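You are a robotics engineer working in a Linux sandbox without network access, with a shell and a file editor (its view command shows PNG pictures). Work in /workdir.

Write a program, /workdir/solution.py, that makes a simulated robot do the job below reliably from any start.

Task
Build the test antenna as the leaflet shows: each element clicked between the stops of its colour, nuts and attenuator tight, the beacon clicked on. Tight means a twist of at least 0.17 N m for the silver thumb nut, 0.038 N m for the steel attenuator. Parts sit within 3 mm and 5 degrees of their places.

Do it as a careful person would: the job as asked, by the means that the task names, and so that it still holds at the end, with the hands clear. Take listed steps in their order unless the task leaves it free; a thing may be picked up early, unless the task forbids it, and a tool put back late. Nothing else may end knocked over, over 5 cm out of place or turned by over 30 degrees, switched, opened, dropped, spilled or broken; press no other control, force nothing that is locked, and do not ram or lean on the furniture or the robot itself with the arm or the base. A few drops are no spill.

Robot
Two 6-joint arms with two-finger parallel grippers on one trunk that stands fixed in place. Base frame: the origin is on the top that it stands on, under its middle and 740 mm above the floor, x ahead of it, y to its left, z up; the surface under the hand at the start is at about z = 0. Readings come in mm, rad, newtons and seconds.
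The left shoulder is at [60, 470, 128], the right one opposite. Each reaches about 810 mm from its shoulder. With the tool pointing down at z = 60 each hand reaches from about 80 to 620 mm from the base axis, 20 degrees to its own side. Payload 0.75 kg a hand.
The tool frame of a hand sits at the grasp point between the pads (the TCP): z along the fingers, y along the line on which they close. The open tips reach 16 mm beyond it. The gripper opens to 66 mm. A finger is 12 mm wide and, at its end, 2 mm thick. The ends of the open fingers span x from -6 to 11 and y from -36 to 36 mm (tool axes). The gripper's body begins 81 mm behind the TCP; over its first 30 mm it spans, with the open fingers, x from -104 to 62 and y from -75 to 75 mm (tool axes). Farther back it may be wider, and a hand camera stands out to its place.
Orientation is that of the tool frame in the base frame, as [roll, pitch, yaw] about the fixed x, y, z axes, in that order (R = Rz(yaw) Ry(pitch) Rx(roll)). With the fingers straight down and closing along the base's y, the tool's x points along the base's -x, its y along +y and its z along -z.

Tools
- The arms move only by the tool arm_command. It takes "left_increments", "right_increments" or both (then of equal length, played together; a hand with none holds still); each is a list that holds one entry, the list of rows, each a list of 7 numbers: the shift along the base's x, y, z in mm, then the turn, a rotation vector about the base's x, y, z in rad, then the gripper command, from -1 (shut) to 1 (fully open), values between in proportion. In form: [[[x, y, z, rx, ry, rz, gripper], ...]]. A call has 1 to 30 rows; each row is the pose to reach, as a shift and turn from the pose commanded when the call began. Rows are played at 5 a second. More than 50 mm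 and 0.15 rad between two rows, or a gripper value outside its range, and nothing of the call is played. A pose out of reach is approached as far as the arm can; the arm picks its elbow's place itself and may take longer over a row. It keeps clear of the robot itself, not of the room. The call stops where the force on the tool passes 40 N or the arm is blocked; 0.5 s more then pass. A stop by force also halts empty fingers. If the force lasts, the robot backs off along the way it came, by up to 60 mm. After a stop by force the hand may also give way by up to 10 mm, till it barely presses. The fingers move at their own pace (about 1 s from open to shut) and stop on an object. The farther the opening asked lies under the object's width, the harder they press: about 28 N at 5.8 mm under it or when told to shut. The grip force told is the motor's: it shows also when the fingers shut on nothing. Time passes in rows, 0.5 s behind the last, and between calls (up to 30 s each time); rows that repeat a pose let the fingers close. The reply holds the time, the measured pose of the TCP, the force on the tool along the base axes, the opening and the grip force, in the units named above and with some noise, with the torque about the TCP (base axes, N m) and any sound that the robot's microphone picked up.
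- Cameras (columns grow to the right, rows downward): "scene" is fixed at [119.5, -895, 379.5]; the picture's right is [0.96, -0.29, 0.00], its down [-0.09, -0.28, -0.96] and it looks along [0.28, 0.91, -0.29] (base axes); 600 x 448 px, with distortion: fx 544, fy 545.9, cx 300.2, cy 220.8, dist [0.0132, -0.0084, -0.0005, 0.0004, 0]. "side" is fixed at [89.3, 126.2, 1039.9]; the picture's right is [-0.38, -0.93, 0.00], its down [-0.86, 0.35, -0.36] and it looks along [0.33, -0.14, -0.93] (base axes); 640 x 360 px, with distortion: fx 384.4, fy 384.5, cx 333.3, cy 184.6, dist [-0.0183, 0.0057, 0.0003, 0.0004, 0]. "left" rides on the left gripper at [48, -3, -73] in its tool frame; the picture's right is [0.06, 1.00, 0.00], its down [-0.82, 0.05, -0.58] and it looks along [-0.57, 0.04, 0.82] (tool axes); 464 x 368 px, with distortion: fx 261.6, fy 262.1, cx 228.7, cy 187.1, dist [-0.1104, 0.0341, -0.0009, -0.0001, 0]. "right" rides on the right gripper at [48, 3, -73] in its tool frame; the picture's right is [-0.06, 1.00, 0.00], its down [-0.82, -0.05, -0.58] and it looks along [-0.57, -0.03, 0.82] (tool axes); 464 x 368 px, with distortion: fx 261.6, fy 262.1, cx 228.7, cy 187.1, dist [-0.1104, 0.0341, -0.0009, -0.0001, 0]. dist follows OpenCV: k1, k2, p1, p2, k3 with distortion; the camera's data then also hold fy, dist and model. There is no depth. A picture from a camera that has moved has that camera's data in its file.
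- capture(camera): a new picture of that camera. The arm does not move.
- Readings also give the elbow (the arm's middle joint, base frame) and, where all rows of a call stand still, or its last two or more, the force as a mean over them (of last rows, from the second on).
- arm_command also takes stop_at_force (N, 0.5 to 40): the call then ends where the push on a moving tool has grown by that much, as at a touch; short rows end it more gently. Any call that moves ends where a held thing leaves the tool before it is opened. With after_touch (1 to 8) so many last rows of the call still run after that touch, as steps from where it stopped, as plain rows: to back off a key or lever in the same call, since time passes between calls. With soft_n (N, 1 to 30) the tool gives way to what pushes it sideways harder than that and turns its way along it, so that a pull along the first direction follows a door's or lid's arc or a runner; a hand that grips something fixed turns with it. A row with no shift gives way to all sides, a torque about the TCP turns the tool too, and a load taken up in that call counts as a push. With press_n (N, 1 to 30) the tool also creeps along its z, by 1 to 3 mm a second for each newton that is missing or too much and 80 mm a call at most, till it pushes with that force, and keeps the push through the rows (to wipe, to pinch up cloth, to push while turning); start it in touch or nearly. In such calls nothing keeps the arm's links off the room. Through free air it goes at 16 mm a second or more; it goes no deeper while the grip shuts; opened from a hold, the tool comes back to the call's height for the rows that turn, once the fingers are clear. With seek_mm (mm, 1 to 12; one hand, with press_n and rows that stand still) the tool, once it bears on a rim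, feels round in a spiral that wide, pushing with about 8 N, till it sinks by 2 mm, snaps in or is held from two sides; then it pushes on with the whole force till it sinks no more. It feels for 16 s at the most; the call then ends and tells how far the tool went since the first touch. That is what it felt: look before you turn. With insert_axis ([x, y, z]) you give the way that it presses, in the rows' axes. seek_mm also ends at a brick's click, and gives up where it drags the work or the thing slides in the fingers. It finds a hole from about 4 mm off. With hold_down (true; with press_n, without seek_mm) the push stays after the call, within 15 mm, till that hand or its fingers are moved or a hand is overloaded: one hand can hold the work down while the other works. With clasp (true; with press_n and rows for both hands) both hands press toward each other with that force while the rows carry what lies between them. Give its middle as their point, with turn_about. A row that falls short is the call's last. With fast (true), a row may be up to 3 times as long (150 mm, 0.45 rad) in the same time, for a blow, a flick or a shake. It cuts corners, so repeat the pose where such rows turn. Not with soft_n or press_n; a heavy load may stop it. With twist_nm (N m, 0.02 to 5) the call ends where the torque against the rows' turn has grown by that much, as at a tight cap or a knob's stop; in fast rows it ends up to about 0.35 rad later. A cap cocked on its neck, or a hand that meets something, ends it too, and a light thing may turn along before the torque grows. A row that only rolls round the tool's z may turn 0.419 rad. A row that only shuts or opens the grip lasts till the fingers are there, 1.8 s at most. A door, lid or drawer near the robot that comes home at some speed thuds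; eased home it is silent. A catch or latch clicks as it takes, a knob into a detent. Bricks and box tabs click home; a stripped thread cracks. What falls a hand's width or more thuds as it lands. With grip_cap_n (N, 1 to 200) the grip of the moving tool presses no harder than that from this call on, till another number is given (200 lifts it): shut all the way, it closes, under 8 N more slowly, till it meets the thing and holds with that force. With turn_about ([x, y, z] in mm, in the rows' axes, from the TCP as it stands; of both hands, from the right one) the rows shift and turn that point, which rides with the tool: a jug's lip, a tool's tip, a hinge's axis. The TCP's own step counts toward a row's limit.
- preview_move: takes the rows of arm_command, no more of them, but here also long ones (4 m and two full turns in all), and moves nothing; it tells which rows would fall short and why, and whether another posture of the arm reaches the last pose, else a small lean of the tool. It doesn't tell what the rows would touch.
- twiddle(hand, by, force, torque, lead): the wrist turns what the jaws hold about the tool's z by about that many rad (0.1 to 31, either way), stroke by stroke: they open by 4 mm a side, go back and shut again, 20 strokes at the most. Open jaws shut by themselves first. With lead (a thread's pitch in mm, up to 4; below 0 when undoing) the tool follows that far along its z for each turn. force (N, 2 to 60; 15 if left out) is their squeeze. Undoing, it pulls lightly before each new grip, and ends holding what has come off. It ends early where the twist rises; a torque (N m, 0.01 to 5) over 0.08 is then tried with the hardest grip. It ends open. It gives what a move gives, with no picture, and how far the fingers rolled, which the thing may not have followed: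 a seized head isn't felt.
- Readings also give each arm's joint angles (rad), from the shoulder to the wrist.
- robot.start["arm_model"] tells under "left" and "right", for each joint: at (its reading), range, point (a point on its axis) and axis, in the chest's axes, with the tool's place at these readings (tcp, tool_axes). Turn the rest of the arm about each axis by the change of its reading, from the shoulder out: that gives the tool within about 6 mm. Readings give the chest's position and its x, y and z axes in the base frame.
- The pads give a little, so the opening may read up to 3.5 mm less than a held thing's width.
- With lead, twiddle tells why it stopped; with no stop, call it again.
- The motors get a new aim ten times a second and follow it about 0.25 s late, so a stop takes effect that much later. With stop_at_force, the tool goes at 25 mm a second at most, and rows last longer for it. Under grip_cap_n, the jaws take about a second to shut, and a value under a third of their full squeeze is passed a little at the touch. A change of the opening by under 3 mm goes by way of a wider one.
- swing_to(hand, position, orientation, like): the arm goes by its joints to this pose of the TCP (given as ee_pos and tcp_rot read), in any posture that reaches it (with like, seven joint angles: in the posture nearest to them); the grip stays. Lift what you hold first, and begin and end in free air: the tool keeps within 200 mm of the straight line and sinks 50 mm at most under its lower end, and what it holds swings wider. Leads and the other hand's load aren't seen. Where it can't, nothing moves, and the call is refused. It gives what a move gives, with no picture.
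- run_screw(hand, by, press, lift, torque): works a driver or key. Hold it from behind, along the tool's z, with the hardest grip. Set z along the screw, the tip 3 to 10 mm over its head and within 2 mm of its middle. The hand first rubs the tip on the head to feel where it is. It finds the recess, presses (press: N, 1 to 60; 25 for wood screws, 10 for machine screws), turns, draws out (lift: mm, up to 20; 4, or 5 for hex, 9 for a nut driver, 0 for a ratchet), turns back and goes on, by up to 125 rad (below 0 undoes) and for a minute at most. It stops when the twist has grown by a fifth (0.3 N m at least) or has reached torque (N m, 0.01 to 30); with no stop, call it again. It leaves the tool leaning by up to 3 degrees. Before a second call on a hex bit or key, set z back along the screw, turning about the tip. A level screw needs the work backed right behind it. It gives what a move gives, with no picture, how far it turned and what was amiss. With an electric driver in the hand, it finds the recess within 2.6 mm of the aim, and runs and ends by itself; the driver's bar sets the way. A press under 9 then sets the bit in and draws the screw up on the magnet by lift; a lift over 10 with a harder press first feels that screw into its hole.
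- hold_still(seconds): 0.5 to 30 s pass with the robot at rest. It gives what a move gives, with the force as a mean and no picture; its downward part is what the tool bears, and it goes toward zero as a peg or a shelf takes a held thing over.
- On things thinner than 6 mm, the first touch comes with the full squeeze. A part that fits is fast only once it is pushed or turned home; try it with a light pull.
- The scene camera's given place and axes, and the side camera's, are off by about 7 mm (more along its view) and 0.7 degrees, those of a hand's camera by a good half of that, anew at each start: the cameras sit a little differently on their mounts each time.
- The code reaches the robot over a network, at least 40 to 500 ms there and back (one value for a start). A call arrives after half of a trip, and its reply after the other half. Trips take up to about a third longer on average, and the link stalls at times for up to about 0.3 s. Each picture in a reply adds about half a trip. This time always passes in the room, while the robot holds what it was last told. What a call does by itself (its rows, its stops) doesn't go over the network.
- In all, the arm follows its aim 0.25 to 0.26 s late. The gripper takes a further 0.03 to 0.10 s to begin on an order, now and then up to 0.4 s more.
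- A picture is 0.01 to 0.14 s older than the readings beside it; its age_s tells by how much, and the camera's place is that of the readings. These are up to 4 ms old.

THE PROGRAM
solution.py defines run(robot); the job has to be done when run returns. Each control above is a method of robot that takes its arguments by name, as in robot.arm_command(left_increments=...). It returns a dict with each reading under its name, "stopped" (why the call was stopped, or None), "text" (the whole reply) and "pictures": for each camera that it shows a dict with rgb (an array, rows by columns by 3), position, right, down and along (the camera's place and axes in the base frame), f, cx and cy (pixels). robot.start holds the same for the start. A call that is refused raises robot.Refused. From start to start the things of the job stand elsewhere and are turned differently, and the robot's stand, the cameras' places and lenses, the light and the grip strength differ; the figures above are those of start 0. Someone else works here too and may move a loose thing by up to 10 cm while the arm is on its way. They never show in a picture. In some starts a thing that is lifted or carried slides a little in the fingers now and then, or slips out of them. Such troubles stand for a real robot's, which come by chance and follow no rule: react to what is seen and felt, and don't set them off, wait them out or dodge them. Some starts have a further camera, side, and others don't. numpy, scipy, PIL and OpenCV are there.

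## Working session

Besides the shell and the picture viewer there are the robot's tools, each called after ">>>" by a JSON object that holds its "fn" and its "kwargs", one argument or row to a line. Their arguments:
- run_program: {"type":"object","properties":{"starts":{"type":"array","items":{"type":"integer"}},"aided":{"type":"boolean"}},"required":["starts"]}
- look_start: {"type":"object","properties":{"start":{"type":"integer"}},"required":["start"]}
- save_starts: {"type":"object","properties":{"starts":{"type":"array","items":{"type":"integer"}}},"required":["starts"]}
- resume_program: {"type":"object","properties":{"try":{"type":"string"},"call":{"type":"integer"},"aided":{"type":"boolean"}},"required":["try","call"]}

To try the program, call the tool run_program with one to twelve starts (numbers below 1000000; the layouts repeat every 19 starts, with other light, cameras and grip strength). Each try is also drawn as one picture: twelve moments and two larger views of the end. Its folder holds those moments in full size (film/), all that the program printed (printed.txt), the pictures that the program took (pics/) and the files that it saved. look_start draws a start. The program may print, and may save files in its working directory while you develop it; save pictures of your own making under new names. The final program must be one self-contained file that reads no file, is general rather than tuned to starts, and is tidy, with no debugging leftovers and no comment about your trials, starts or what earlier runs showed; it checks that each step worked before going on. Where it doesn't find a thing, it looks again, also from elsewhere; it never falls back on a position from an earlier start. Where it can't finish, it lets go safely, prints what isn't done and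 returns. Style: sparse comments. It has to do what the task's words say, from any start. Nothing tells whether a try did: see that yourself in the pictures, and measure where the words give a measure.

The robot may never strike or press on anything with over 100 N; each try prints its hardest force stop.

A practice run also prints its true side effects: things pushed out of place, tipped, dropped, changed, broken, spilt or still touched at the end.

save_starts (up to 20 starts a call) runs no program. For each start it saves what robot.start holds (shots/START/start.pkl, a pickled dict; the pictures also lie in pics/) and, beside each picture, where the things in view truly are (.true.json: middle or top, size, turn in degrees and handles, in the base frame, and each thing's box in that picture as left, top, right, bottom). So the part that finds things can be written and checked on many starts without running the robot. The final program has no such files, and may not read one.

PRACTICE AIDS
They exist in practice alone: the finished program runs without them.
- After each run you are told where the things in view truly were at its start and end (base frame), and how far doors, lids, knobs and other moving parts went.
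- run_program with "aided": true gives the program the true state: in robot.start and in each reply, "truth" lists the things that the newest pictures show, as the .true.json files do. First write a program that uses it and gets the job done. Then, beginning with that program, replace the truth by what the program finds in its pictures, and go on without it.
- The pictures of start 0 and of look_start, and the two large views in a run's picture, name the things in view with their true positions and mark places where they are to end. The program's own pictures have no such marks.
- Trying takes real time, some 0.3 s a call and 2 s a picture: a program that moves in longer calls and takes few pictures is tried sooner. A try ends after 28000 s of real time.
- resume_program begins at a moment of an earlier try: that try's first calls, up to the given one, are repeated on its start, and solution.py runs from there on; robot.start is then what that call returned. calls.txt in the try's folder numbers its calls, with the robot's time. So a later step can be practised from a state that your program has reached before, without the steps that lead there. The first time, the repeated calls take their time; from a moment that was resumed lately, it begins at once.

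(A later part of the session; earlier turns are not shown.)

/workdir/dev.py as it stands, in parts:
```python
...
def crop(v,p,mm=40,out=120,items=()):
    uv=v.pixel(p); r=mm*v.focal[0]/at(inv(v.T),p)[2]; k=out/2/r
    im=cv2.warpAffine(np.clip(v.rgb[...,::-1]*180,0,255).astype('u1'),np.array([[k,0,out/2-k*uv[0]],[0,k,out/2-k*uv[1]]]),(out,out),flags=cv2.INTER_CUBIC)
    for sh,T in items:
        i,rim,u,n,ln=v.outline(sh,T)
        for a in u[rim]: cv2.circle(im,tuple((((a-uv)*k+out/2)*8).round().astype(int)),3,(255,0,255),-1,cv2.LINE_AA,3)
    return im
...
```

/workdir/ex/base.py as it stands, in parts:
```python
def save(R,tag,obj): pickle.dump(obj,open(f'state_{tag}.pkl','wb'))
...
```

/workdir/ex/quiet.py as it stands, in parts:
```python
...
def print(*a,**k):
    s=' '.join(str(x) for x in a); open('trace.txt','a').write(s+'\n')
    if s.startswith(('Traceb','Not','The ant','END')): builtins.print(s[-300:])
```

>>> {"fn": "run_program", "kwargs": {
  "starts": [331,332,333,334,335,336,337,338,339,340,341,342]
}}

```text
start 331: the program ran to its end; ended at 1382 s after 737 calls; force stops 0; side effects: none; picture: runs/061_start331/film.png
truly, at the start (base frame, mm): aluminium boom middle [273.0, 40.0, 24.0], turned -90.0 degrees; black post middle [306.0, 98.0, 31.0], turned -174.0 degrees; cream bush middle [369.0, 400.0, 14.0], turned -16.0 degrees; black post middle [235.0, -238.0, 31.0], turned -72.0 degrees; cream bush middle [163.0, -291.0, 6.0], turned -170.0 degrees; silver thumb nut middle [293.0, 292.0, 15.0], turned 25.0 degrees; silver thumb nut middle [279.0, -180.0, 15.0], turned 126.0 degrees; black reflector middle [404.0, -218.0, 24.0], turned -20.0 degrees; white dipole middle [521.0, 324.0, 20.0], turned -16.0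 degrees; brown director middle [530.0, -286.0, 16.0], turned -141.0 degrees; red director middle [209.0, 141.0, 16.0], turned 76.0 degrees; orange director middle [433.0, -78.0, 24.0], turned -26.0 degrees; yellow director middle [198.0, 191.0, 16.0], turned 71.0 degrees; green director middle [177.0, -148.0, 16.0], turned -45.0 degrees; blue director middle [510.0, 192.0, 7.0], turned -174.0 degrees; purple director middle [413.0, 330.0, 24.0], turned 121.0 degrees
truly, at the end (base frame, mm): aluminium boom middle [364.0, 41.0, 89.0], turned -90.0 degrees; black post middle [365.0, 217.0, 45.0], turned -159.0 degrees; black post middle [365.0, -135.0, 45.0], turned 154.0 degrees; cream bush middle [365.0, -136.0, 74.0], turned -66.0 degrees; silver thumb nut middle [365.0, 216.0, 102.0], turned -40.0 degrees; silver thumb nut middle [365.0, -136.0, 102.0], turned 25.0 degrees; black reflector middle [364.0, 179.0, 102.0], turned -91.0 degrees; white dipole middle [364.0, 143.0, 105.0], turned -90.0 degrees; brown director middle [364.0, 105.0, 102.0], turned -91.0 degrees; red director middle [364.0, 71.0, 102.0], turned -92.0 degrees; orange director middle [364.0, 37.0, 102.0], turned -92.0 degrees; yellow director middle [364.0, 3.0, 102.0], turned -88.0 degrees; green director middle [364.0, -31.0, 102.0], turned 89.0 degrees; blue director middle [364.0, -65.0, 102.0], turned 89.0 degrees; purple director middle [364.0, -99.0, 102.0], turned 88.0 degrees; steel attenuator middle [364.0, 143.0, 136.0], turned 90.0 degrees
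The nut is tight at 0.24 N m.
The nut is tight at 0.36 N m.
The attenuator is tight at 0.13 N m.
The antenna is built.

start 332: the program ran to its end; ended at 1389 s after 763 calls; force stops 0; side effects: none; picture: runs/061_start332/film.png
truly, at the start (base frame, mm): aluminium boom middle [273.0, 40.0, 24.0], turned -90.0 degrees; black post middle [65.0, 266.0, 23.0], turned -78.0 degrees; cream bush middle [179.0, 72.0, 6.0], turned 116.0 degrees; black post middle [142.0, -125.0, 23.0], turned -91.0 degrees; cream bush middle [416.0, -325.0, 14.0], turned -87.0 degrees; silver thumb nut middle [306.0, 122.0, 15.0], turned 176.0 degrees; silver thumb nut middle [295.0, -196.0, 15.0], turned -90.0 degrees; black reflector middle [484.0, -255.0, 24.0], turned -24.0 degrees; white dipole middle [440.0, 330.0, 28.0], turned -171.0 degrees; brown director middle [211.0, -72.0, 20.0], turned -97.0 degrees; red director middle [491.0, 230.0, 20.0], turned -89.0 degrees; orange director middle [477.0, 53.0, 24.0], turned -18.0 degrees; yellow director middle [518.0, 342.0, 16.0], turned 95.0 degrees; green director middle [445.0, -139.0, 24.0], turned 75.0 degrees; blue director middle [176.0, 258.0, 16.0], turned 150.0 degrees; purple director middle [240.0, 220.0, 24.0], turned 171.0 degrees
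truly, at the end (base frame, mm): aluminium boom middle [365.0, 39.0, 89.0], turned -90.0 degrees; black post middle [365.0, 216.0, 45.0], turned -33.0 degrees; cream bush middle [365.0, 215.0, 74.0], turned 147.0 degrees; black post middle [364.0, -137.0, 45.0], turned 118.0 degrees; cream bush middle [365.0, -137.0, 74.0], turned 123.0 degrees; silver thumb nut middle [366.0, 216.0, 102.0], turned 82.0 degrees; silver thumb nut middle [365.0, -136.0, 102.0], turned 135.0 degrees; black reflector middle [365.0, 177.0, 102.0], turned -89.0 degrees; white dipole middle [365.0, 141.0, 105.0], turned -90.0 degrees; brown director middle [365.0, 103.0, 102.0], turned 88.0 degrees; red director middle [365.0, 69.0, 102.0], turned -90.0 degrees; orange director middle [365.0, 35.0, 102.0], turned 90.0 degrees; yellow director middle [365.0, 1.0, 102.0], turned -89.0 degrees; green director middle [365.0, -33.0, 102.0], turned 89.0 degrees; blue director middle [365.0, -67.0, 102.0], turned -92.0 degrees; purple director middle [365.0, -101.0, 102.0], turned 89.0 degrees
Trouble: the bush is no longer where it was
The nut is tight at 0.56 N m.
The nut is tight at 0.41 N m.
The attenuator is tight at 0.13 N m.
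The antenna is built.

start 333: the program ran to its end; ended at 1240 s after 720 calls; force stops 0; side effects: none; picture: runs/061_start333/film.png
truly, at the start (base frame, mm): aluminium boom middle [215.0, -14.0, 17.0], turned 104.0 degrees; black post middle [441.0, 66.0, 31.0], turned 104.0 degrees; cream bush middle [441.0, -46.0, 14.0], turned 31.0 degrees; black post middle [385.0, -287.0, 31.0], turned -29.0 degrees; cream bush middle [476.0, -277.0, 14.0], turned 29.0 degrees; silver thumb nut middle [295.0, 176.0, 15.0], turned -90.0 degrees; silver thumb nut middle [277.0, -279.0, 15.0], turned -95.0 degrees; black reflector middle [305.0, -424.0, 24.0], turned -86.0 degrees; white dipole middle [352.0, 286.0, 28.0], turned -27.0 degrees; brown director middle [337.0, -335.0, 24.0], turned 84.0 degrees; red director middle [346.0, 199.0, 24.0], turned 175.0 degrees; orange director middle [234.0, -379.0, 24.0], turned 178.0 degrees; yellow director middle [407.0, 260.0, 25.0], turned 0.0 degrees; green director middle [192.0, -357.0, 16.0], turned -4.0 degrees; blue director middle [169.0, 236.0, 16.0], turned 170.0 degrees; purple director middle [513.0, 206.0, 16.0], turned -59.0 degrees
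truly, at the end (base frame, mm): aluminium boom middle [365.0, -59.0, 89.0], turned -90.0 degrees; black post middle [365.0, 116.0, 45.0], turned 101.0 degrees; cream bush middle [366.0, 116.0, 74.0], turned -6.0 degrees; black post middle [364.0, -236.0, 45.0], turned -90.0 degrees; cream bush middle [364.0, -236.0, 74.0], turned -78.0 degrees; silver thumb nut middle [365.0, 116.0, 102.0], turned -42.0 degrees; silver thumb nut middle [365.0, -236.0, 102.0], turned -33.0 degrees; black reflector middle [365.0, 79.0, 102.0], turned 89.0 degrees; white dipole middle [365.0, 43.0, 105.0], turned -90.0 degrees; brown director middle [365.0, 5.0, 102.0], turned -90.0 degrees; red director middle [365.0, -29.0, 102.0], turned -91.0 degrees; orange director middle [365.0, -63.0, 102.0], turned -89.0 degrees; yellow director middle [365.0, -97.0, 102.0], turned -89.0 degrees; green director middle [365.0, -131.0, 102.0], turned 89.0 degrees; blue director middle [365.0, -165.0, 102.0], turned -88.0 degrees; purple director middle [365.0, -199.0, 102.0], turned -91.0 degrees
The nut is tight at 0.31 N m.
The nut is tight at 0.42 N m.
The attenuator is tight at 0.17 N m.
The antenna is built.

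start 334: the program ran to its end; ended at 1748 s after 896 calls; force stops 0; side effects: none; picture: runs/061_start334/film.png
truly, at the start (base frame, mm): aluminium boom middle [225.0, -52.0, 18.0], turned 113.0 degrees; black post middle [507.0, -30.0, 15.0], turned 85.0 degrees; cream bush middle [360.0, 176.0, 14.0], turned -90.0 degrees; black post middle [348.0, -360.0, 31.0], turned 148.0 degrees; cream bush middle [567.0, -337.0, 6.0], turned -178.0 degrees; silver thumb nut middle [295.0, 176.0, 15.0], turned -90.0 degrees; silver thumb nut middle [315.0, -249.0, 15.0], turned 173.0 degrees; black reflector middle [431.0, -201.0, 24.0], turned 11.0 degrees; white dipole middle [523.0, 215.0, 20.0], turned -47.0 degrees; brown director middle [531.0, -409.0, 16.0], turned -157.0 degrees; red director middle [407.0, 225.0, 24.0], turned -71.0 degrees; orange director middle [509.0, -261.0, 7.0], turned 165.0 degrees; yellow director middle [461.0, 294.0, 24.0], turned -75.0 degrees; green director middle [186.0, -359.0, 16.0], turned -1.0 degrees; blue director middle [423.0, 54.0, 24.0], turned -1.0 degrees; purple director middle [238.0, 179.0, 24.0], turned -127.0 degrees
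truly, at the end (base frame, mm): aluminium boom middle [366.0, -60.0, 89.0], turned -90.0 degrees; black post middle [366.0, 115.0, 45.0], turned -128.0 degrees; cream bush middle [365.0, 116.0, 74.0], turned 31.0 degrees; black post middle [365.0, -236.0, 45.0], turned -153.0 degrees; cream bush middle [364.0, -236.0, 74.0], turned -37.0 degrees; silver thumb nut middle [366.0, 116.0, 102.0], turned -71.0 degrees; silver thumb nut middle [365.0, -236.0, 102.0], turned -108.0 degrees; black reflector middle [366.0, 78.0, 102.0], turned -90.0 degrees; white dipole middle [366.0, 42.0, 105.0], turned -90.0 degrees; brown director middle [366.0, 4.0, 102.0], turned -89.0 degrees; red director middle [366.0, -30.0, 102.0], turned 91.0 degrees; orange director middle [366.0, -64.0, 102.0], turned 91.0 degrees; yellow director middle [366.0, -98.0, 102.0], turned 91.0 degrees; green director middle [365.0, -132.0, 102.0], turned 91.0 degrees; blue director middle [365.0, -166.0, 102.0], turned 91.0 degrees; purple director middle [365.0, -200.0, 102.0], turned -90.0 degrees
Trouble: the post is not in its place
The nut is tight at 0.38 N m.
The nut is tight at 0.36 N m.
Trouble: an element came loose
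Trouble: an element came loose
The attenuator is tight at 0.12 N m.
The antenna is built.

start 335: the program ran to its end; ended at 1388 s after 818 calls; force stops 0; side effects: none; picture: runs/061_start335/film.png
truly, at the start (base frame, mm): aluminium boom middle [273.0, -10.0, 24.0], turned -90.0 degrees; black post middle [187.0, 193.0, 9.0], turned 81.0 degrees; cream bush middle [151.0, 29.0, 6.0], turned -42.0 degrees; black post middle [440.0, -307.0, 31.0], turned 19.0 degrees; cream bush middle [125.0, -29.0, 6.0], turned -172.0 degrees; silver thumb nut middle [297.0, 237.0, 16.0], turned 77.0 degrees; silver thumb nut middle [316.0, -259.0, 15.0], turned -146.0 degrees; black reflector middle [507.0, -334.0, 16.0], turned 168.0 degrees; white dipole middle [479.0, 177.0, 28.0], turned 117.0 degrees; brown director middle [213.0, -252.0, 20.0], turned -147.0 degrees; red director middle [395.0, 352.0, 24.0], turned -123.0 degrees; orange director middle [496.0, -201.0, 19.0], turned 133.0 degrees; yellow director middle [528.0, 272.0, 16.0], turned -65.0 degrees; green director middle [209.0, -185.0, 16.0], turned -16.0 degrees; blue director middle [411.0, 248.0, 24.0], turned -87.0 degrees; purple director middle [212.0, 304.0, 16.0], turned 23.0 degrees
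truly, at the end (base frame, mm): aluminium boom middle [365.0, -10.0, 89.0], turned -90.0 degrees; black post middle [364.0, 167.0, 45.0], turned -37.0 degrees; cream bush middle [365.0, 166.0, 74.0], turned -101.0 degrees; black post middle [364.0, -185.0, 45.0], turned -12.0 degrees; cream bush middle [365.0, -186.0, 74.0], turned 172.0 degrees; silver thumb nut middle [365.0, 166.0, 102.0], turned -108.0 degrees; silver thumb nut middle [365.0, -186.0, 102.0], turned -84.0 degrees; black reflector middle [365.0, 128.0, 102.0], turned -88.0 degrees; white dipole middle [365.0, 92.0, 105.0], turned 90.0 degrees; brown director middle [365.0, 54.0, 102.0], turned 89.0 degrees; red director middle [365.0, 20.0, 102.0], turned 90.0 degrees; orange director middle [365.0, -14.0, 102.0], turned 88.0 degrees; yellow director middle [365.0, -48.0, 102.0], turned 91.0 degrees; green director middle [365.0, -82.0, 102.0], turned 90.0 degrees; blue director middle [365.0, -116.0, 102.0], turned 90.0 degrees; purple director middle [365.0, -150.0, 102.0], turned 91.0 degrees
Trouble: the bush is no longer where it was
The nut is tight at 0.40 N m.
The nut is tight at 0.38 N m.
Trouble: an element came loose
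The attenuator is tight at 0.19 N m.
The antenna is built.

start 336: the program ran to its end; ended at 1441 s after 827 calls; force stops 0; side effects: none; picture: runs/061_start336/film.png
truly, at the start (base frame, mm): aluminium boom middle [273.0, 40.0, 24.0], turned -90.0 degrees; black post middle [572.0, 295.0, 23.0], turned -164.0 degrees; cream bush middle [547.0, 366.0, 6.0], turned 8.0 degrees; black post middle [172.0, -264.0, 23.0], turned -14.0 degrees; cream bush middle [145.0, -313.0, 6.0], turned 93.0 degrees; silver thumb nut middle [311.0, 266.0, 15.0], turned 59.0 degrees; silver thumb nut middle [295.0, -196.0, 15.0], turned -90.0 degrees; black reflector middle [410.0, -255.0, 24.0], turned -34.0 degrees; white dipole middle [436.0, 201.0, 28.0], turned 173.0 degrees; brown director middle [328.0, -236.0, 24.0], turned 107.0 degrees; red director middle [226.0, 295.0, 24.0], turned 170.0 degrees; orange director middle [549.0, -211.0, 16.0], turned -71.0 degrees; yellow director middle [289.0, 400.0, 24.0], turned 127.0 degrees; green director middle [438.0, -113.0, 24.0], turned -46.0 degrees; blue director middle [306.0, 324.0, 24.0], turned -4.0 degrees; purple director middle [170.0, 151.0, 16.0], turned -158.0 degrees
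truly, at the end (base frame, mm): aluminium boom middle [366.0, 39.0, 89.0], turned -90.0 degrees; black post middle [366.0, 215.0, 45.0], turned -87.0 degrees; cream bush middle [366.0, 215.0, 74.0], turned -38.0 degrees; black post middle [365.0, -137.0, 45.0], turned 91.0 degrees; cream bush middle [366.0, -136.0, 74.0], turned -178.0 degrees; silver thumb nut middle [366.0, 216.0, 102.0], turned 86.0 degrees; silver thumb nut middle [365.0, -136.0, 102.0], turned 81.0 degrees; black reflector middle [366.0, 177.0, 102.0], turned -89.0 degrees; white dipole middle [366.0, 141.0, 105.0], turned 91.0 degrees; brown director middle [366.0, 103.0, 102.0], turned 89.0 degrees; red director middle [366.0, 69.0, 102.0], turned 91.0 degrees; orange director middle [366.0, 35.0, 102.0], turned -92.0 degrees; yellow director middle [366.0, 1.0, 102.0], turned -89.0 degrees; green director middle [366.0, -33.0, 102.0], turned 90.0 degrees; blue director middle [366.0, -67.0, 102.0], turned 90.0 degrees; purple director middle [366.0, -101.0, 102.0], turned 91.0 degrees
The nut is tight at 0.41 N m.
The nut is tight at 0.36 N m.
Trouble: an element came loose
Trouble: an element came loose
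The attenuator is tight at 0.22 N m.
The antenna is built.

start 337: the program ran to its end; ended at 1447 s after 760 calls; force stops 0; side effects: none; picture: runs/061_start337/film.png
truly, at the start (base frame, mm): aluminium boom middle [273.0, 40.0, 24.0], turned -90.0 degrees; black post middle [86.0, 152.0, 23.0], turned 31.0 degrees; cream bush middle [183.0, 233.0, 6.0], turned -82.0 degrees; black post middle [234.0, -91.0, 31.0], turned 53.0 degrees; cream bush middle [185.0, -272.0, 6.0], turned 42.0 degrees; silver thumb nut middle [283.0, 262.0, 15.0], turned -3.0 degrees; silver thumb nut middle [295.0, -196.0, 15.0], turned -90.0 degrees; black reflector middle [450.0, -126.0, 24.0], turned -164.0 degrees; white dipole middle [553.0, 310.0, 20.0], turned -19.0 degrees; brown director middle [193.0, 56.0, 16.0], turned -60.0 degrees; red director middle [188.0, 143.0, 16.0], turned -7.0 degrees; orange director middle [401.0, -227.0, 24.0], turned -178.0 degrees; yellow director middle [470.0, 268.0, 24.0], turned 23.0 degrees; green director middle [348.0, -242.0, 24.0], turned 103.0 degrees; blue director middle [389.0, 287.0, 24.0], turned 49.0 degrees; purple director middle [447.0, 176.0, 24.0], turned 119.0 degrees
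truly, at the end (base frame, mm): aluminium boom middle [366.0, 39.0, 89.0], turned -90.0 degrees; black post middle [365.0, 216.0, 45.0], turned -29.0 degrees; cream bush middle [365.0, 216.0, 74.0], turned 37.0 degrees; black post middle [365.0, -136.0, 45.0], turned -5.0 degrees; cream bush middle [365.0, -136.0, 74.0], turned -97.0 degrees; silver thumb nut middle [365.0, 216.0, 102.0], turned 55.0 degrees; silver thumb nut middle [365.0, -136.0, 102.0], turned 64.0 degrees; black reflector middle [366.0, 177.0, 102.0], turned -89.0 degrees; white dipole middle [366.0, 141.0, 105.0], turned -90.0 degrees; brown director middle [366.0, 103.0, 102.0], turned -92.0 degrees; red director middle [366.0, 69.0, 102.0], turned -89.0 degrees; orange director middle [366.0, 35.0, 102.0], turned -89.0 degrees; yellow director middle [366.0, 1.0, 102.0], turned -89.0 degrees; green director middle [366.0, -33.0, 102.0], turned -91.0 degrees; blue director middle [366.0, -67.0, 102.0], turned -92.0 degrees; purple director middle [366.0, -101.0, 102.0], turned -92.0 degrees
The nut is tight at 0.38 N m.
The nut is tight at 0.39 N m.
Trouble: an element came loose
The attenuator is tight at 0.23 N m.
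Trouble: the beacon doesn't sit right in the fingers
Trouble: the beacon doesn't sit right in the fingers
The antenna is built.

start 338: the program ran to its end; ended at 1343 s after 790 calls; force stops 0; side effects: none; picture: runs/061_start338/film.png
truly, at the start (base frame, mm): aluminium boom middle [197.0, -125.0, 14.0], turned 80.0 degrees; black post middle [556.0, 215.0, 23.0], turned -175.0 degrees; cream bush middle [163.0, 159.0, 6.0], turned -69.0 degrees; black post middle [291.0, -159.0, 31.0], turned 129.0 degrees; cream bush middle [493.0, 11.0, 11.0], turned -102.0 degrees; silver thumb nut middle [295.0, 176.0, 15.0], turned -90.0 degrees; silver thumb nut middle [295.0, -296.0, 15.0], turned -90.0 degrees; black reflector middle [529.0, -403.0, 16.0], turned -170.0 degrees; white dipole middle [455.0, 260.0, 29.0], turned 0.0 degrees; brown director middle [254.0, -362.0, 24.0], turned 74.0 degrees; red director middle [505.0, 278.0, 16.0], turned 135.0 degrees; orange director middle [466.0, -237.0, 24.0], turned 64.0 degrees; yellow director middle [468.0, 82.0, 24.0], turned 108.0 degrees; green director middle [335.0, -380.0, 25.0], turned 0.0 degrees; blue director middle [213.0, 173.0, 19.0], turned 37.0 degrees; purple director middle [173.0, 250.0, 16.0], turned -178.0 degrees
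truly, at the end (base frame, mm): aluminium boom middle [364.0, -60.0, 89.0], turned -90.0 degrees; black post middle [365.0, 116.0, 45.0], turned 154.0 degrees; cream bush middle [365.0, 117.0, 74.0], turned -159.0 degrees; black post middle [364.0, -236.0, 45.0], turned 98.0 degrees; cream bush middle [364.0, -236.0, 74.0], turned -171.0 degrees; silver thumb nut middle [365.0, 116.0, 102.0], turned 127.0 degrees; silver thumb nut middle [365.0, -236.0, 102.0], turned -98.0 degrees; black reflector middle [365.0, 78.0, 102.0], turned -91.0 degrees; white dipole middle [365.0, 42.0, 105.0], turned 89.0 degrees; brown director middle [365.0, 4.0, 102.0], turned -90.0 degrees; red director middle [365.0, -30.0, 102.0], turned -89.0 degrees; orange director middle [364.0, -64.0, 102.0], turned -90.0 degrees; yellow director middle [364.0, -98.0, 102.0], turned 90.0 degrees; green director middle [364.0, -132.0, 102.0], turned -88.0 degrees; blue director middle [364.0, -166.0, 102.0], turned -89.0 degrees; purple director middle [364.0, -200.0, 102.0], turned -91.0 degrees
The nut is tight at 0.31 N m.
The nut is tight at 0.44 N m.
Trouble: an element came loose
The attenuator is tight at 0.23 N m.
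The antenna is built.

start 339: the program ran to its end; ended at 1269 s after 778 calls; force stops 0; side effects: none; picture: runs/061_start339/film.png
truly, at the start (base frame, mm): aluminium boom middle [273.0, -110.0, 24.0], turned -90.0 degrees; black post middle [145.0, 77.0, 23.0], turned -45.0 degrees; cream bush middle [466.0, 175.0, 14.0], turned -1.0 degrees; black post middle [306.0, -259.0, 31.0], turned -10.0 degrees; cream bush middle [498.0, -228.0, 6.0], turned -5.0 degrees; silver thumb nut middle [295.0, 126.0, 15.0], turned -90.0 degrees; silver thumb nut middle [304.0, -327.0, 15.0], turned 178.0 degrees; black reflector middle [493.0, -319.0, 19.0], turned 19.0 degrees; white dipole middle [500.0, 117.0, 22.0], turned 83.0 degrees; brown director middle [438.0, -396.0, 24.0], turned -18.0 degrees; red director middle [527.0, 234.0, 16.0], turned 89.0 degrees; orange director middle [235.0, -268.0, 24.0], turned -7.0 degrees; yellow director middle [490.0, 33.0, 19.0], turned 34.0 degrees; green director middle [219.0, -417.0, 19.0], turned 88.0 degrees; blue director middle [218.0, 34.0, 19.0], turned -14.0 degrees; purple director middle [167.0, -108.0, 16.0], turned 155.0 degrees
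truly, at the end (base frame, mm): aluminium boom middle [365.0, -109.0, 89.0], turned -90.0 degrees; black post middle [366.0, 67.0, 45.0], turned 98.0 degrees; cream bush middle [366.0, 66.0, 74.0], turned 9.0 degrees; black post middle [365.0, -286.0, 45.0], turned -26.0 degrees; cream bush middle [365.0, -286.0, 74.0], turned -156.0 degrees; silver thumb nut middle [365.0, 66.0, 102.0], turned 18.0 degrees; silver thumb nut middle [365.0, -286.0, 102.0], turned -139.0 degrees; black reflector middle [366.0, 29.0, 102.0], turned 91.0 degrees; white dipole middle [366.0, -7.0, 105.0], turned 90.0 degrees; brown director middle [366.0, -45.0, 102.0], turned 90.0 degrees; red director middle [365.0, -79.0, 102.0], turned 90.0 degrees; orange director middle [365.0, -113.0, 102.0], turned -89.0 degrees; yellow director middle [365.0, -147.0, 102.0], turned 91.0 degrees; green director middle [365.0, -181.0, 102.0], turned -89.0 degrees; blue director middle [365.0, -215.0, 102.0], turned -89.0 degrees; purple director middle [365.0, -249.0, 102.0], turned 89.0 degrees
The nut is tight at 0.39 N m.
The nut is tight at 0.45 N m.
Trouble: an element came loose
Trouble: an element came loose
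The attenuator is tight at 0.17 N m.
The antenna is built.

start 340: the program ran to its end; ended at 1359 s after 788 calls; force stops 0; side effects: none; picture: runs/061_start340/film.png
truly, at the start (base frame, mm): aluminium boom middle [273.0, -110.0, 24.0], turned -90.0 degrees; black post middle [116.0, -3.0, 23.0], turned -67.0 degrees; cream bush middle [231.0, 128.0, 14.0], turned 38.0 degrees; black post middle [463.0, -230.0, 31.0], turned -47.0 degrees; cream bush middle [394.0, -350.0, 14.0], turned 0.0 degrees; silver thumb nut middle [295.0, 126.0, 15.0], turned -90.0 degrees; silver thumb nut middle [305.0, -340.0, 16.0], turned 56.0 degrees; black reflector middle [463.0, -397.0, 24.0], turned -171.0 degrees; white dipole middle [549.0, 211.0, 20.0], turned 44.0 degrees; brown director middle [436.0, -288.0, 24.0], turned 28.0 degrees; red director middle [473.0, -36.0, 24.0], turned 5.0 degrees; orange director middle [219.0, -419.0, 19.0], turned -107.0 degrees; yellow director middle [457.0, 40.0, 24.0], turned 96.0 degrees; green director middle [526.0, -449.0, 16.0], turned 118.0 degrees; blue director middle [343.0, 179.0, 24.0], turned 95.0 degrees; purple director middle [192.0, -62.0, 16.0], turned 58.0 degrees
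truly, at the end (base frame, mm): aluminium boom middle [365.0, -110.0, 89.0], turned -90.0 degrees; black post middle [366.0, 66.0, 45.0], turned -23.0 degrees; cream bush middle [365.0, 65.0, 74.0], turned 170.0 degrees; black post middle [365.0, -286.0, 45.0], turned 56.0 degrees; cream bush middle [364.0, -286.0, 74.0], turned 46.0 degrees; silver thumb nut middle [366.0, 66.0, 102.0], turned -28.0 degrees; silver thumb nut middle [365.0, -286.0, 102.0], turned 84.0 degrees; black reflector middle [366.0, 28.0, 102.0], turned -89.0 degrees; white dipole middle [366.0, -8.0, 105.0], turned 89.0 degrees; brown director middle [366.0, -46.0, 102.0], turned -90.0 degrees; red director middle [365.0, -80.0, 102.0], turned -89.0 degrees; orange director middle [365.0, -114.0, 102.0], turned 90.0 degrees; yellow director middle [365.0, -148.0, 102.0], turned 91.0 degrees; green director middle [365.0, -182.0, 102.0], turned 91.0 degrees; blue director middle [365.0, -216.0, 102.0], turned 91.0 degrees; purple director middle [364.0, -250.0, 102.0], turned -89.0 degrees
The nut is tight at 0.41 N m.
The nut is tight at 0.42 N m.
Trouble: an element came loose
The attenuator is tight at 0.14 N m.
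The antenna is built.

start 341: the program ran to its end; ended at 1323 s after 809 calls; force stops 0; side effects: none; picture: runs/061_start341/film.png
truly, at the start (base frame, mm): aluminium boom middle [188.0, -63.0, 14.0], turned 100.0 degrees; black post middle [456.0, -15.0, 31.0], turned -134.0 degrees; cream bush middle [293.0, 64.0, 14.0], turned 123.0 degrees; black post middle [262.0, -183.0, 31.0], turned 122.0 degrees; cream bush middle [281.0, -255.0, 14.0], turned -91.0 degrees; silver thumb nut middle [295.0, 126.0, 15.0], turned -90.0 degrees; silver thumb nut middle [295.0, -346.0, 15.0], turned -90.0 degrees; black reflector middle [182.0, -330.0, 16.0], turned -20.0 degrees; white dipole middle [438.0, 138.0, 28.0], turned 114.0 degrees; brown director middle [368.0, -396.0, 24.0], turned -63.0 degrees; red director middle [534.0, 142.0, 16.0], turned -65.0 degrees; orange director middle [239.0, -334.0, 24.0], turned -120.0 degrees; yellow director middle [176.0, 216.0, 16.0], turned 79.0 degrees; green director middle [240.0, -448.0, 24.0], turned 4.0 degrees; blue director middle [293.0, -81.0, 24.0], turned -72.0 degrees; purple director middle [304.0, 175.0, 24.0], turned -128.0 degrees
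truly, at the end (base frame, mm): aluminium boom middle [365.0, -109.0, 89.0], turned -90.0 degrees; black post middle [365.0, 66.0, 45.0], turned -90.0 degrees; cream bush middle [364.0, 67.0, 74.0], turned -146.0 degrees; black post middle [364.0, -285.0, 45.0], turned 93.0 degrees; cream bush middle [365.0, -285.0, 74.0], turned -168.0 degrees; silver thumb nut middle [365.0, 67.0, 102.0], turned -5.0 degrees; silver thumb nut middle [365.0, -285.0, 102.0], turned -67.0 degrees; black reflector middle [365.0, 29.0, 102.0], turned 91.0 degrees; white dipole middle [365.0, -7.0, 105.0], turned 90.0 degrees; brown director middle [365.0, -45.0, 102.0], turned 91.0 degrees; red director middle [365.0, -79.0, 102.0], turned -90.0 degrees; orange director middle [365.0, -113.0, 102.0], turned 91.0 degrees; yellow director middle [365.0, -147.0, 102.0], turned 92.0 degrees; green director middle [365.0, -181.0, 102.0], turned 91.0 degrees; blue director middle [365.0, -215.0, 102.0], turned -90.0 degrees; purple director middle [365.0, -249.0, 102.0], turned -89.0 degrees
The nut is tight at 0.41 N m.
The nut is tight at 0.44 N m.
Trouble: something is in the way of the fingers at the attenuator
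Trouble: an element came loose
Trouble: an element came loose
The attenuator is tight at 0.22 N m.
The antenna is built.

start 342: the program ran to its end; ended at 1431 s after 768 calls; force stops 0; side effects: none; picture: runs/061_start342/film.png
truly, at the start (base frame, mm): aluminium boom middle [273.0, -60.0, 24.0], turned -90.0 degrees; black post middle [468.0, 127.0, 31.0], turned 162.0 degrees; cream bush middle [273.0, 290.0, 14.0], turned 176.0 degrees; black post middle [448.0, -60.0, 31.0], turned -137.0 degrees; cream bush middle [610.0, -321.0, 6.0], turned 44.0 degrees; silver thumb nut middle [295.0, 176.0, 15.0], turned -90.0 degrees; silver thumb nut middle [295.0, -296.0, 15.0], turned -90.0 degrees; black reflector middle [463.0, -347.0, 24.0], turned -14.0 degrees; white dipole middle [518.0, 189.0, 22.0], turned 84.0 degrees; brown director middle [381.0, -306.0, 24.0], turned -103.0 degrees; red director middle [210.0, 56.0, 20.0], turned -79.0 degrees; orange director middle [229.0, -251.0, 24.0], turned -150.0 degrees; yellow director middle [498.0, 270.0, 19.0], turned -57.0 degrees; green director middle [187.0, -155.0, 16.0], turned -145.0 degrees; blue director middle [316.0, 224.0, 24.0], turned -134.0 degrees; purple director middle [505.0, 61.0, 20.0], turned -57.0 degrees
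truly, at the end (base frame, mm): aluminium boom middle [365.0, -59.0, 89.0], turned -90.0 degrees; black post middle [366.0, 116.0, 45.0], turned 142.0 degrees; cream bush middle [364.0, 117.0, 74.0], turned -54.0 degrees; black post middle [366.0, -235.0, 45.0], turned -2.0 degrees; cream bush middle [365.0, -236.0, 74.0], turned 119.0 degrees; silver thumb nut middle [365.0, 116.0, 102.0], turned -10.0 degrees; silver thumb nut middle [365.0, -236.0, 102.0], turned -27.0 degrees; black reflector middle [366.0, 79.0, 102.0], turned 89.0 degrees; white dipole middle [366.0, 43.0, 105.0], turned 90.0 degrees; brown director middle [365.0, 5.0, 102.0], turned 91.0 degrees; red director middle [365.0, -29.0, 102.0], turned 91.0 degrees; orange director middle [365.0, -63.0, 102.0], turned -92.0 degrees; yellow director middle [365.0, -97.0, 102.0], turned 91.0 degrees; green director middle [365.0, -131.0, 102.0], turned 90.0 degrees; blue director middle [365.0, -165.0, 102.0], turned -89.0 degrees; purple director middle [365.0, -199.0, 102.0], turned -89.0 degrees
The nut is tight at 0.29 N m.
The nut is tight at 0.37 N m.
Trouble: an element came loose
Trouble: an element came loose
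The attenuator is tight at 0.17 N m.
The antenna is built.
```

```bash
cd /workdir && ls runs/061_start331 runs/061_start331/film && ls runs/061_start331/pics | tail -8 && python3 -c "
from PIL import Image
import glob
for f in sorted(glob.glob('runs/061_start331/film/*'))[-4:]: print(f, Image.open(f).size)
print(Image.open('runs/061_start331/film.png').size)"; tail -12 runs/061_start331/calls.txt | cut -c1-250
```

```text
runs/061_start331:
calls.txt
film
film.png
pics
printed.txt
solution.py

runs/061_start331/film:
00_0s.png
01_43s.png
02_84s.png
03_162s.png
04_227s.png
05_337s.png
06_462s.png
07_631s.png
08_873s.png
09_1021s.png
10_1197s.png
11_1382s.png
776_left.json
776_left.png
778_left.json
778_left.png
786_left.json
786_left.png
792_left.json
792_left.png
runs/061_start331/film/08_873s.png (640, 400)
runs/061_start331/film/09_1021s.png (640, 400)
runs/061_start331/film/10_1197s.png (640, 400)
runs/061_start331/film/11_1382s.png (640, 400)
(1280, 1000)
726 1360.8 s arm_command
727 1362.6 s arm_command
728 1363.9 s arm_command
729 1368.7 s arm_command
730 1368.9 s capture
731 1370.8 s arm_command
732 1372.3 s arm_command
733 1375.1 s arm_command
734 1376.7 s arm_command
735 1378.2 s arm_command
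736 1378.5 s capture
737 1381.9 s arm_command
```

View /workdir/runs/061_start331/film.png

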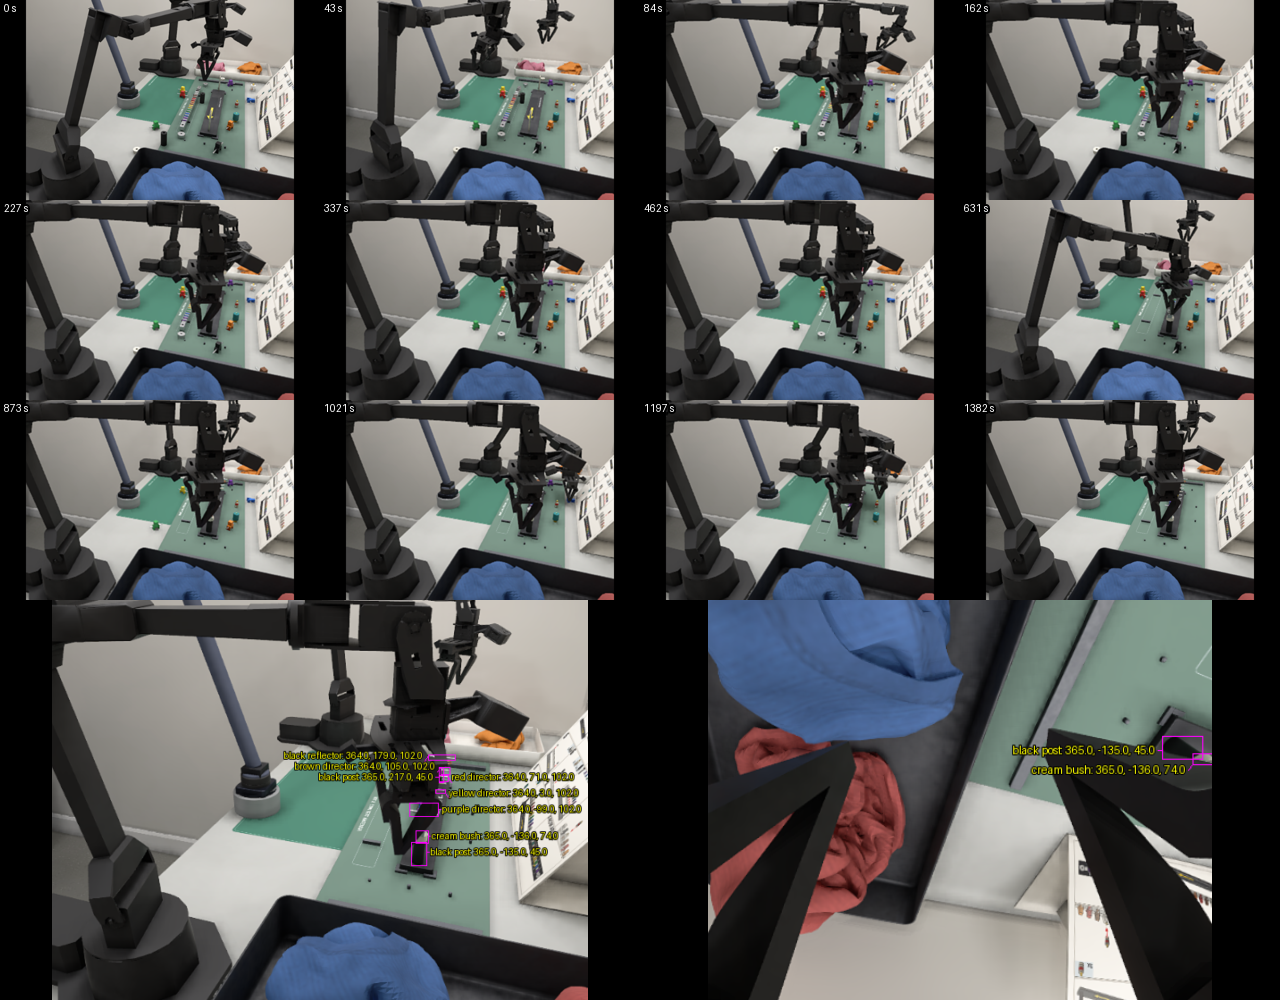

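```bash
cd /workdir && cat > last.py <<'E'
import sys,glob,os
from PIL import Image, ImageDraw
run=sys.argv[1]
ds=sorted(glob.glob(f'runs/{run}_start*'))
W,H=464,368
im=Image.new('RGB',(W*4,H*((len(ds)+3)//4)))
for i,d in enumerate(ds):
    fs=sorted(glob.glob(d+'/pics/*.png'),key=lambda f:int(os.path.basename(f).split('_')[0]))
    p=Image.open(fs[-1]).convert('RGB').resize((W,H))
    ImageDraw.Draw(p).text((4,4),d[5:]+' '+os.path.basename(fs[-1]),fill=(255,255,0))
    im.paste(p,((i%4)*W,(i//4)*H))
im.save(f'last_{run}.png')
im=Image.new('RGB',(480*4,400*((len(ds)+3)//4)))
for i,d in enumerate(ds):
    f=sorted(glob.glob(d+'/film/11_*.png'))[0]
    p=Image.open(f).convert('RGB').crop((100,0,580,400))
    ImageDraw.Draw(p).text((4,4),d[5:],fill=(255,255,0))
    im.paste(p,((i%4)*480,(i//4)*400))
im.save(f'lastfilm_{run}.png')
E
python3 last.py 061
```

```text
(no output)
```

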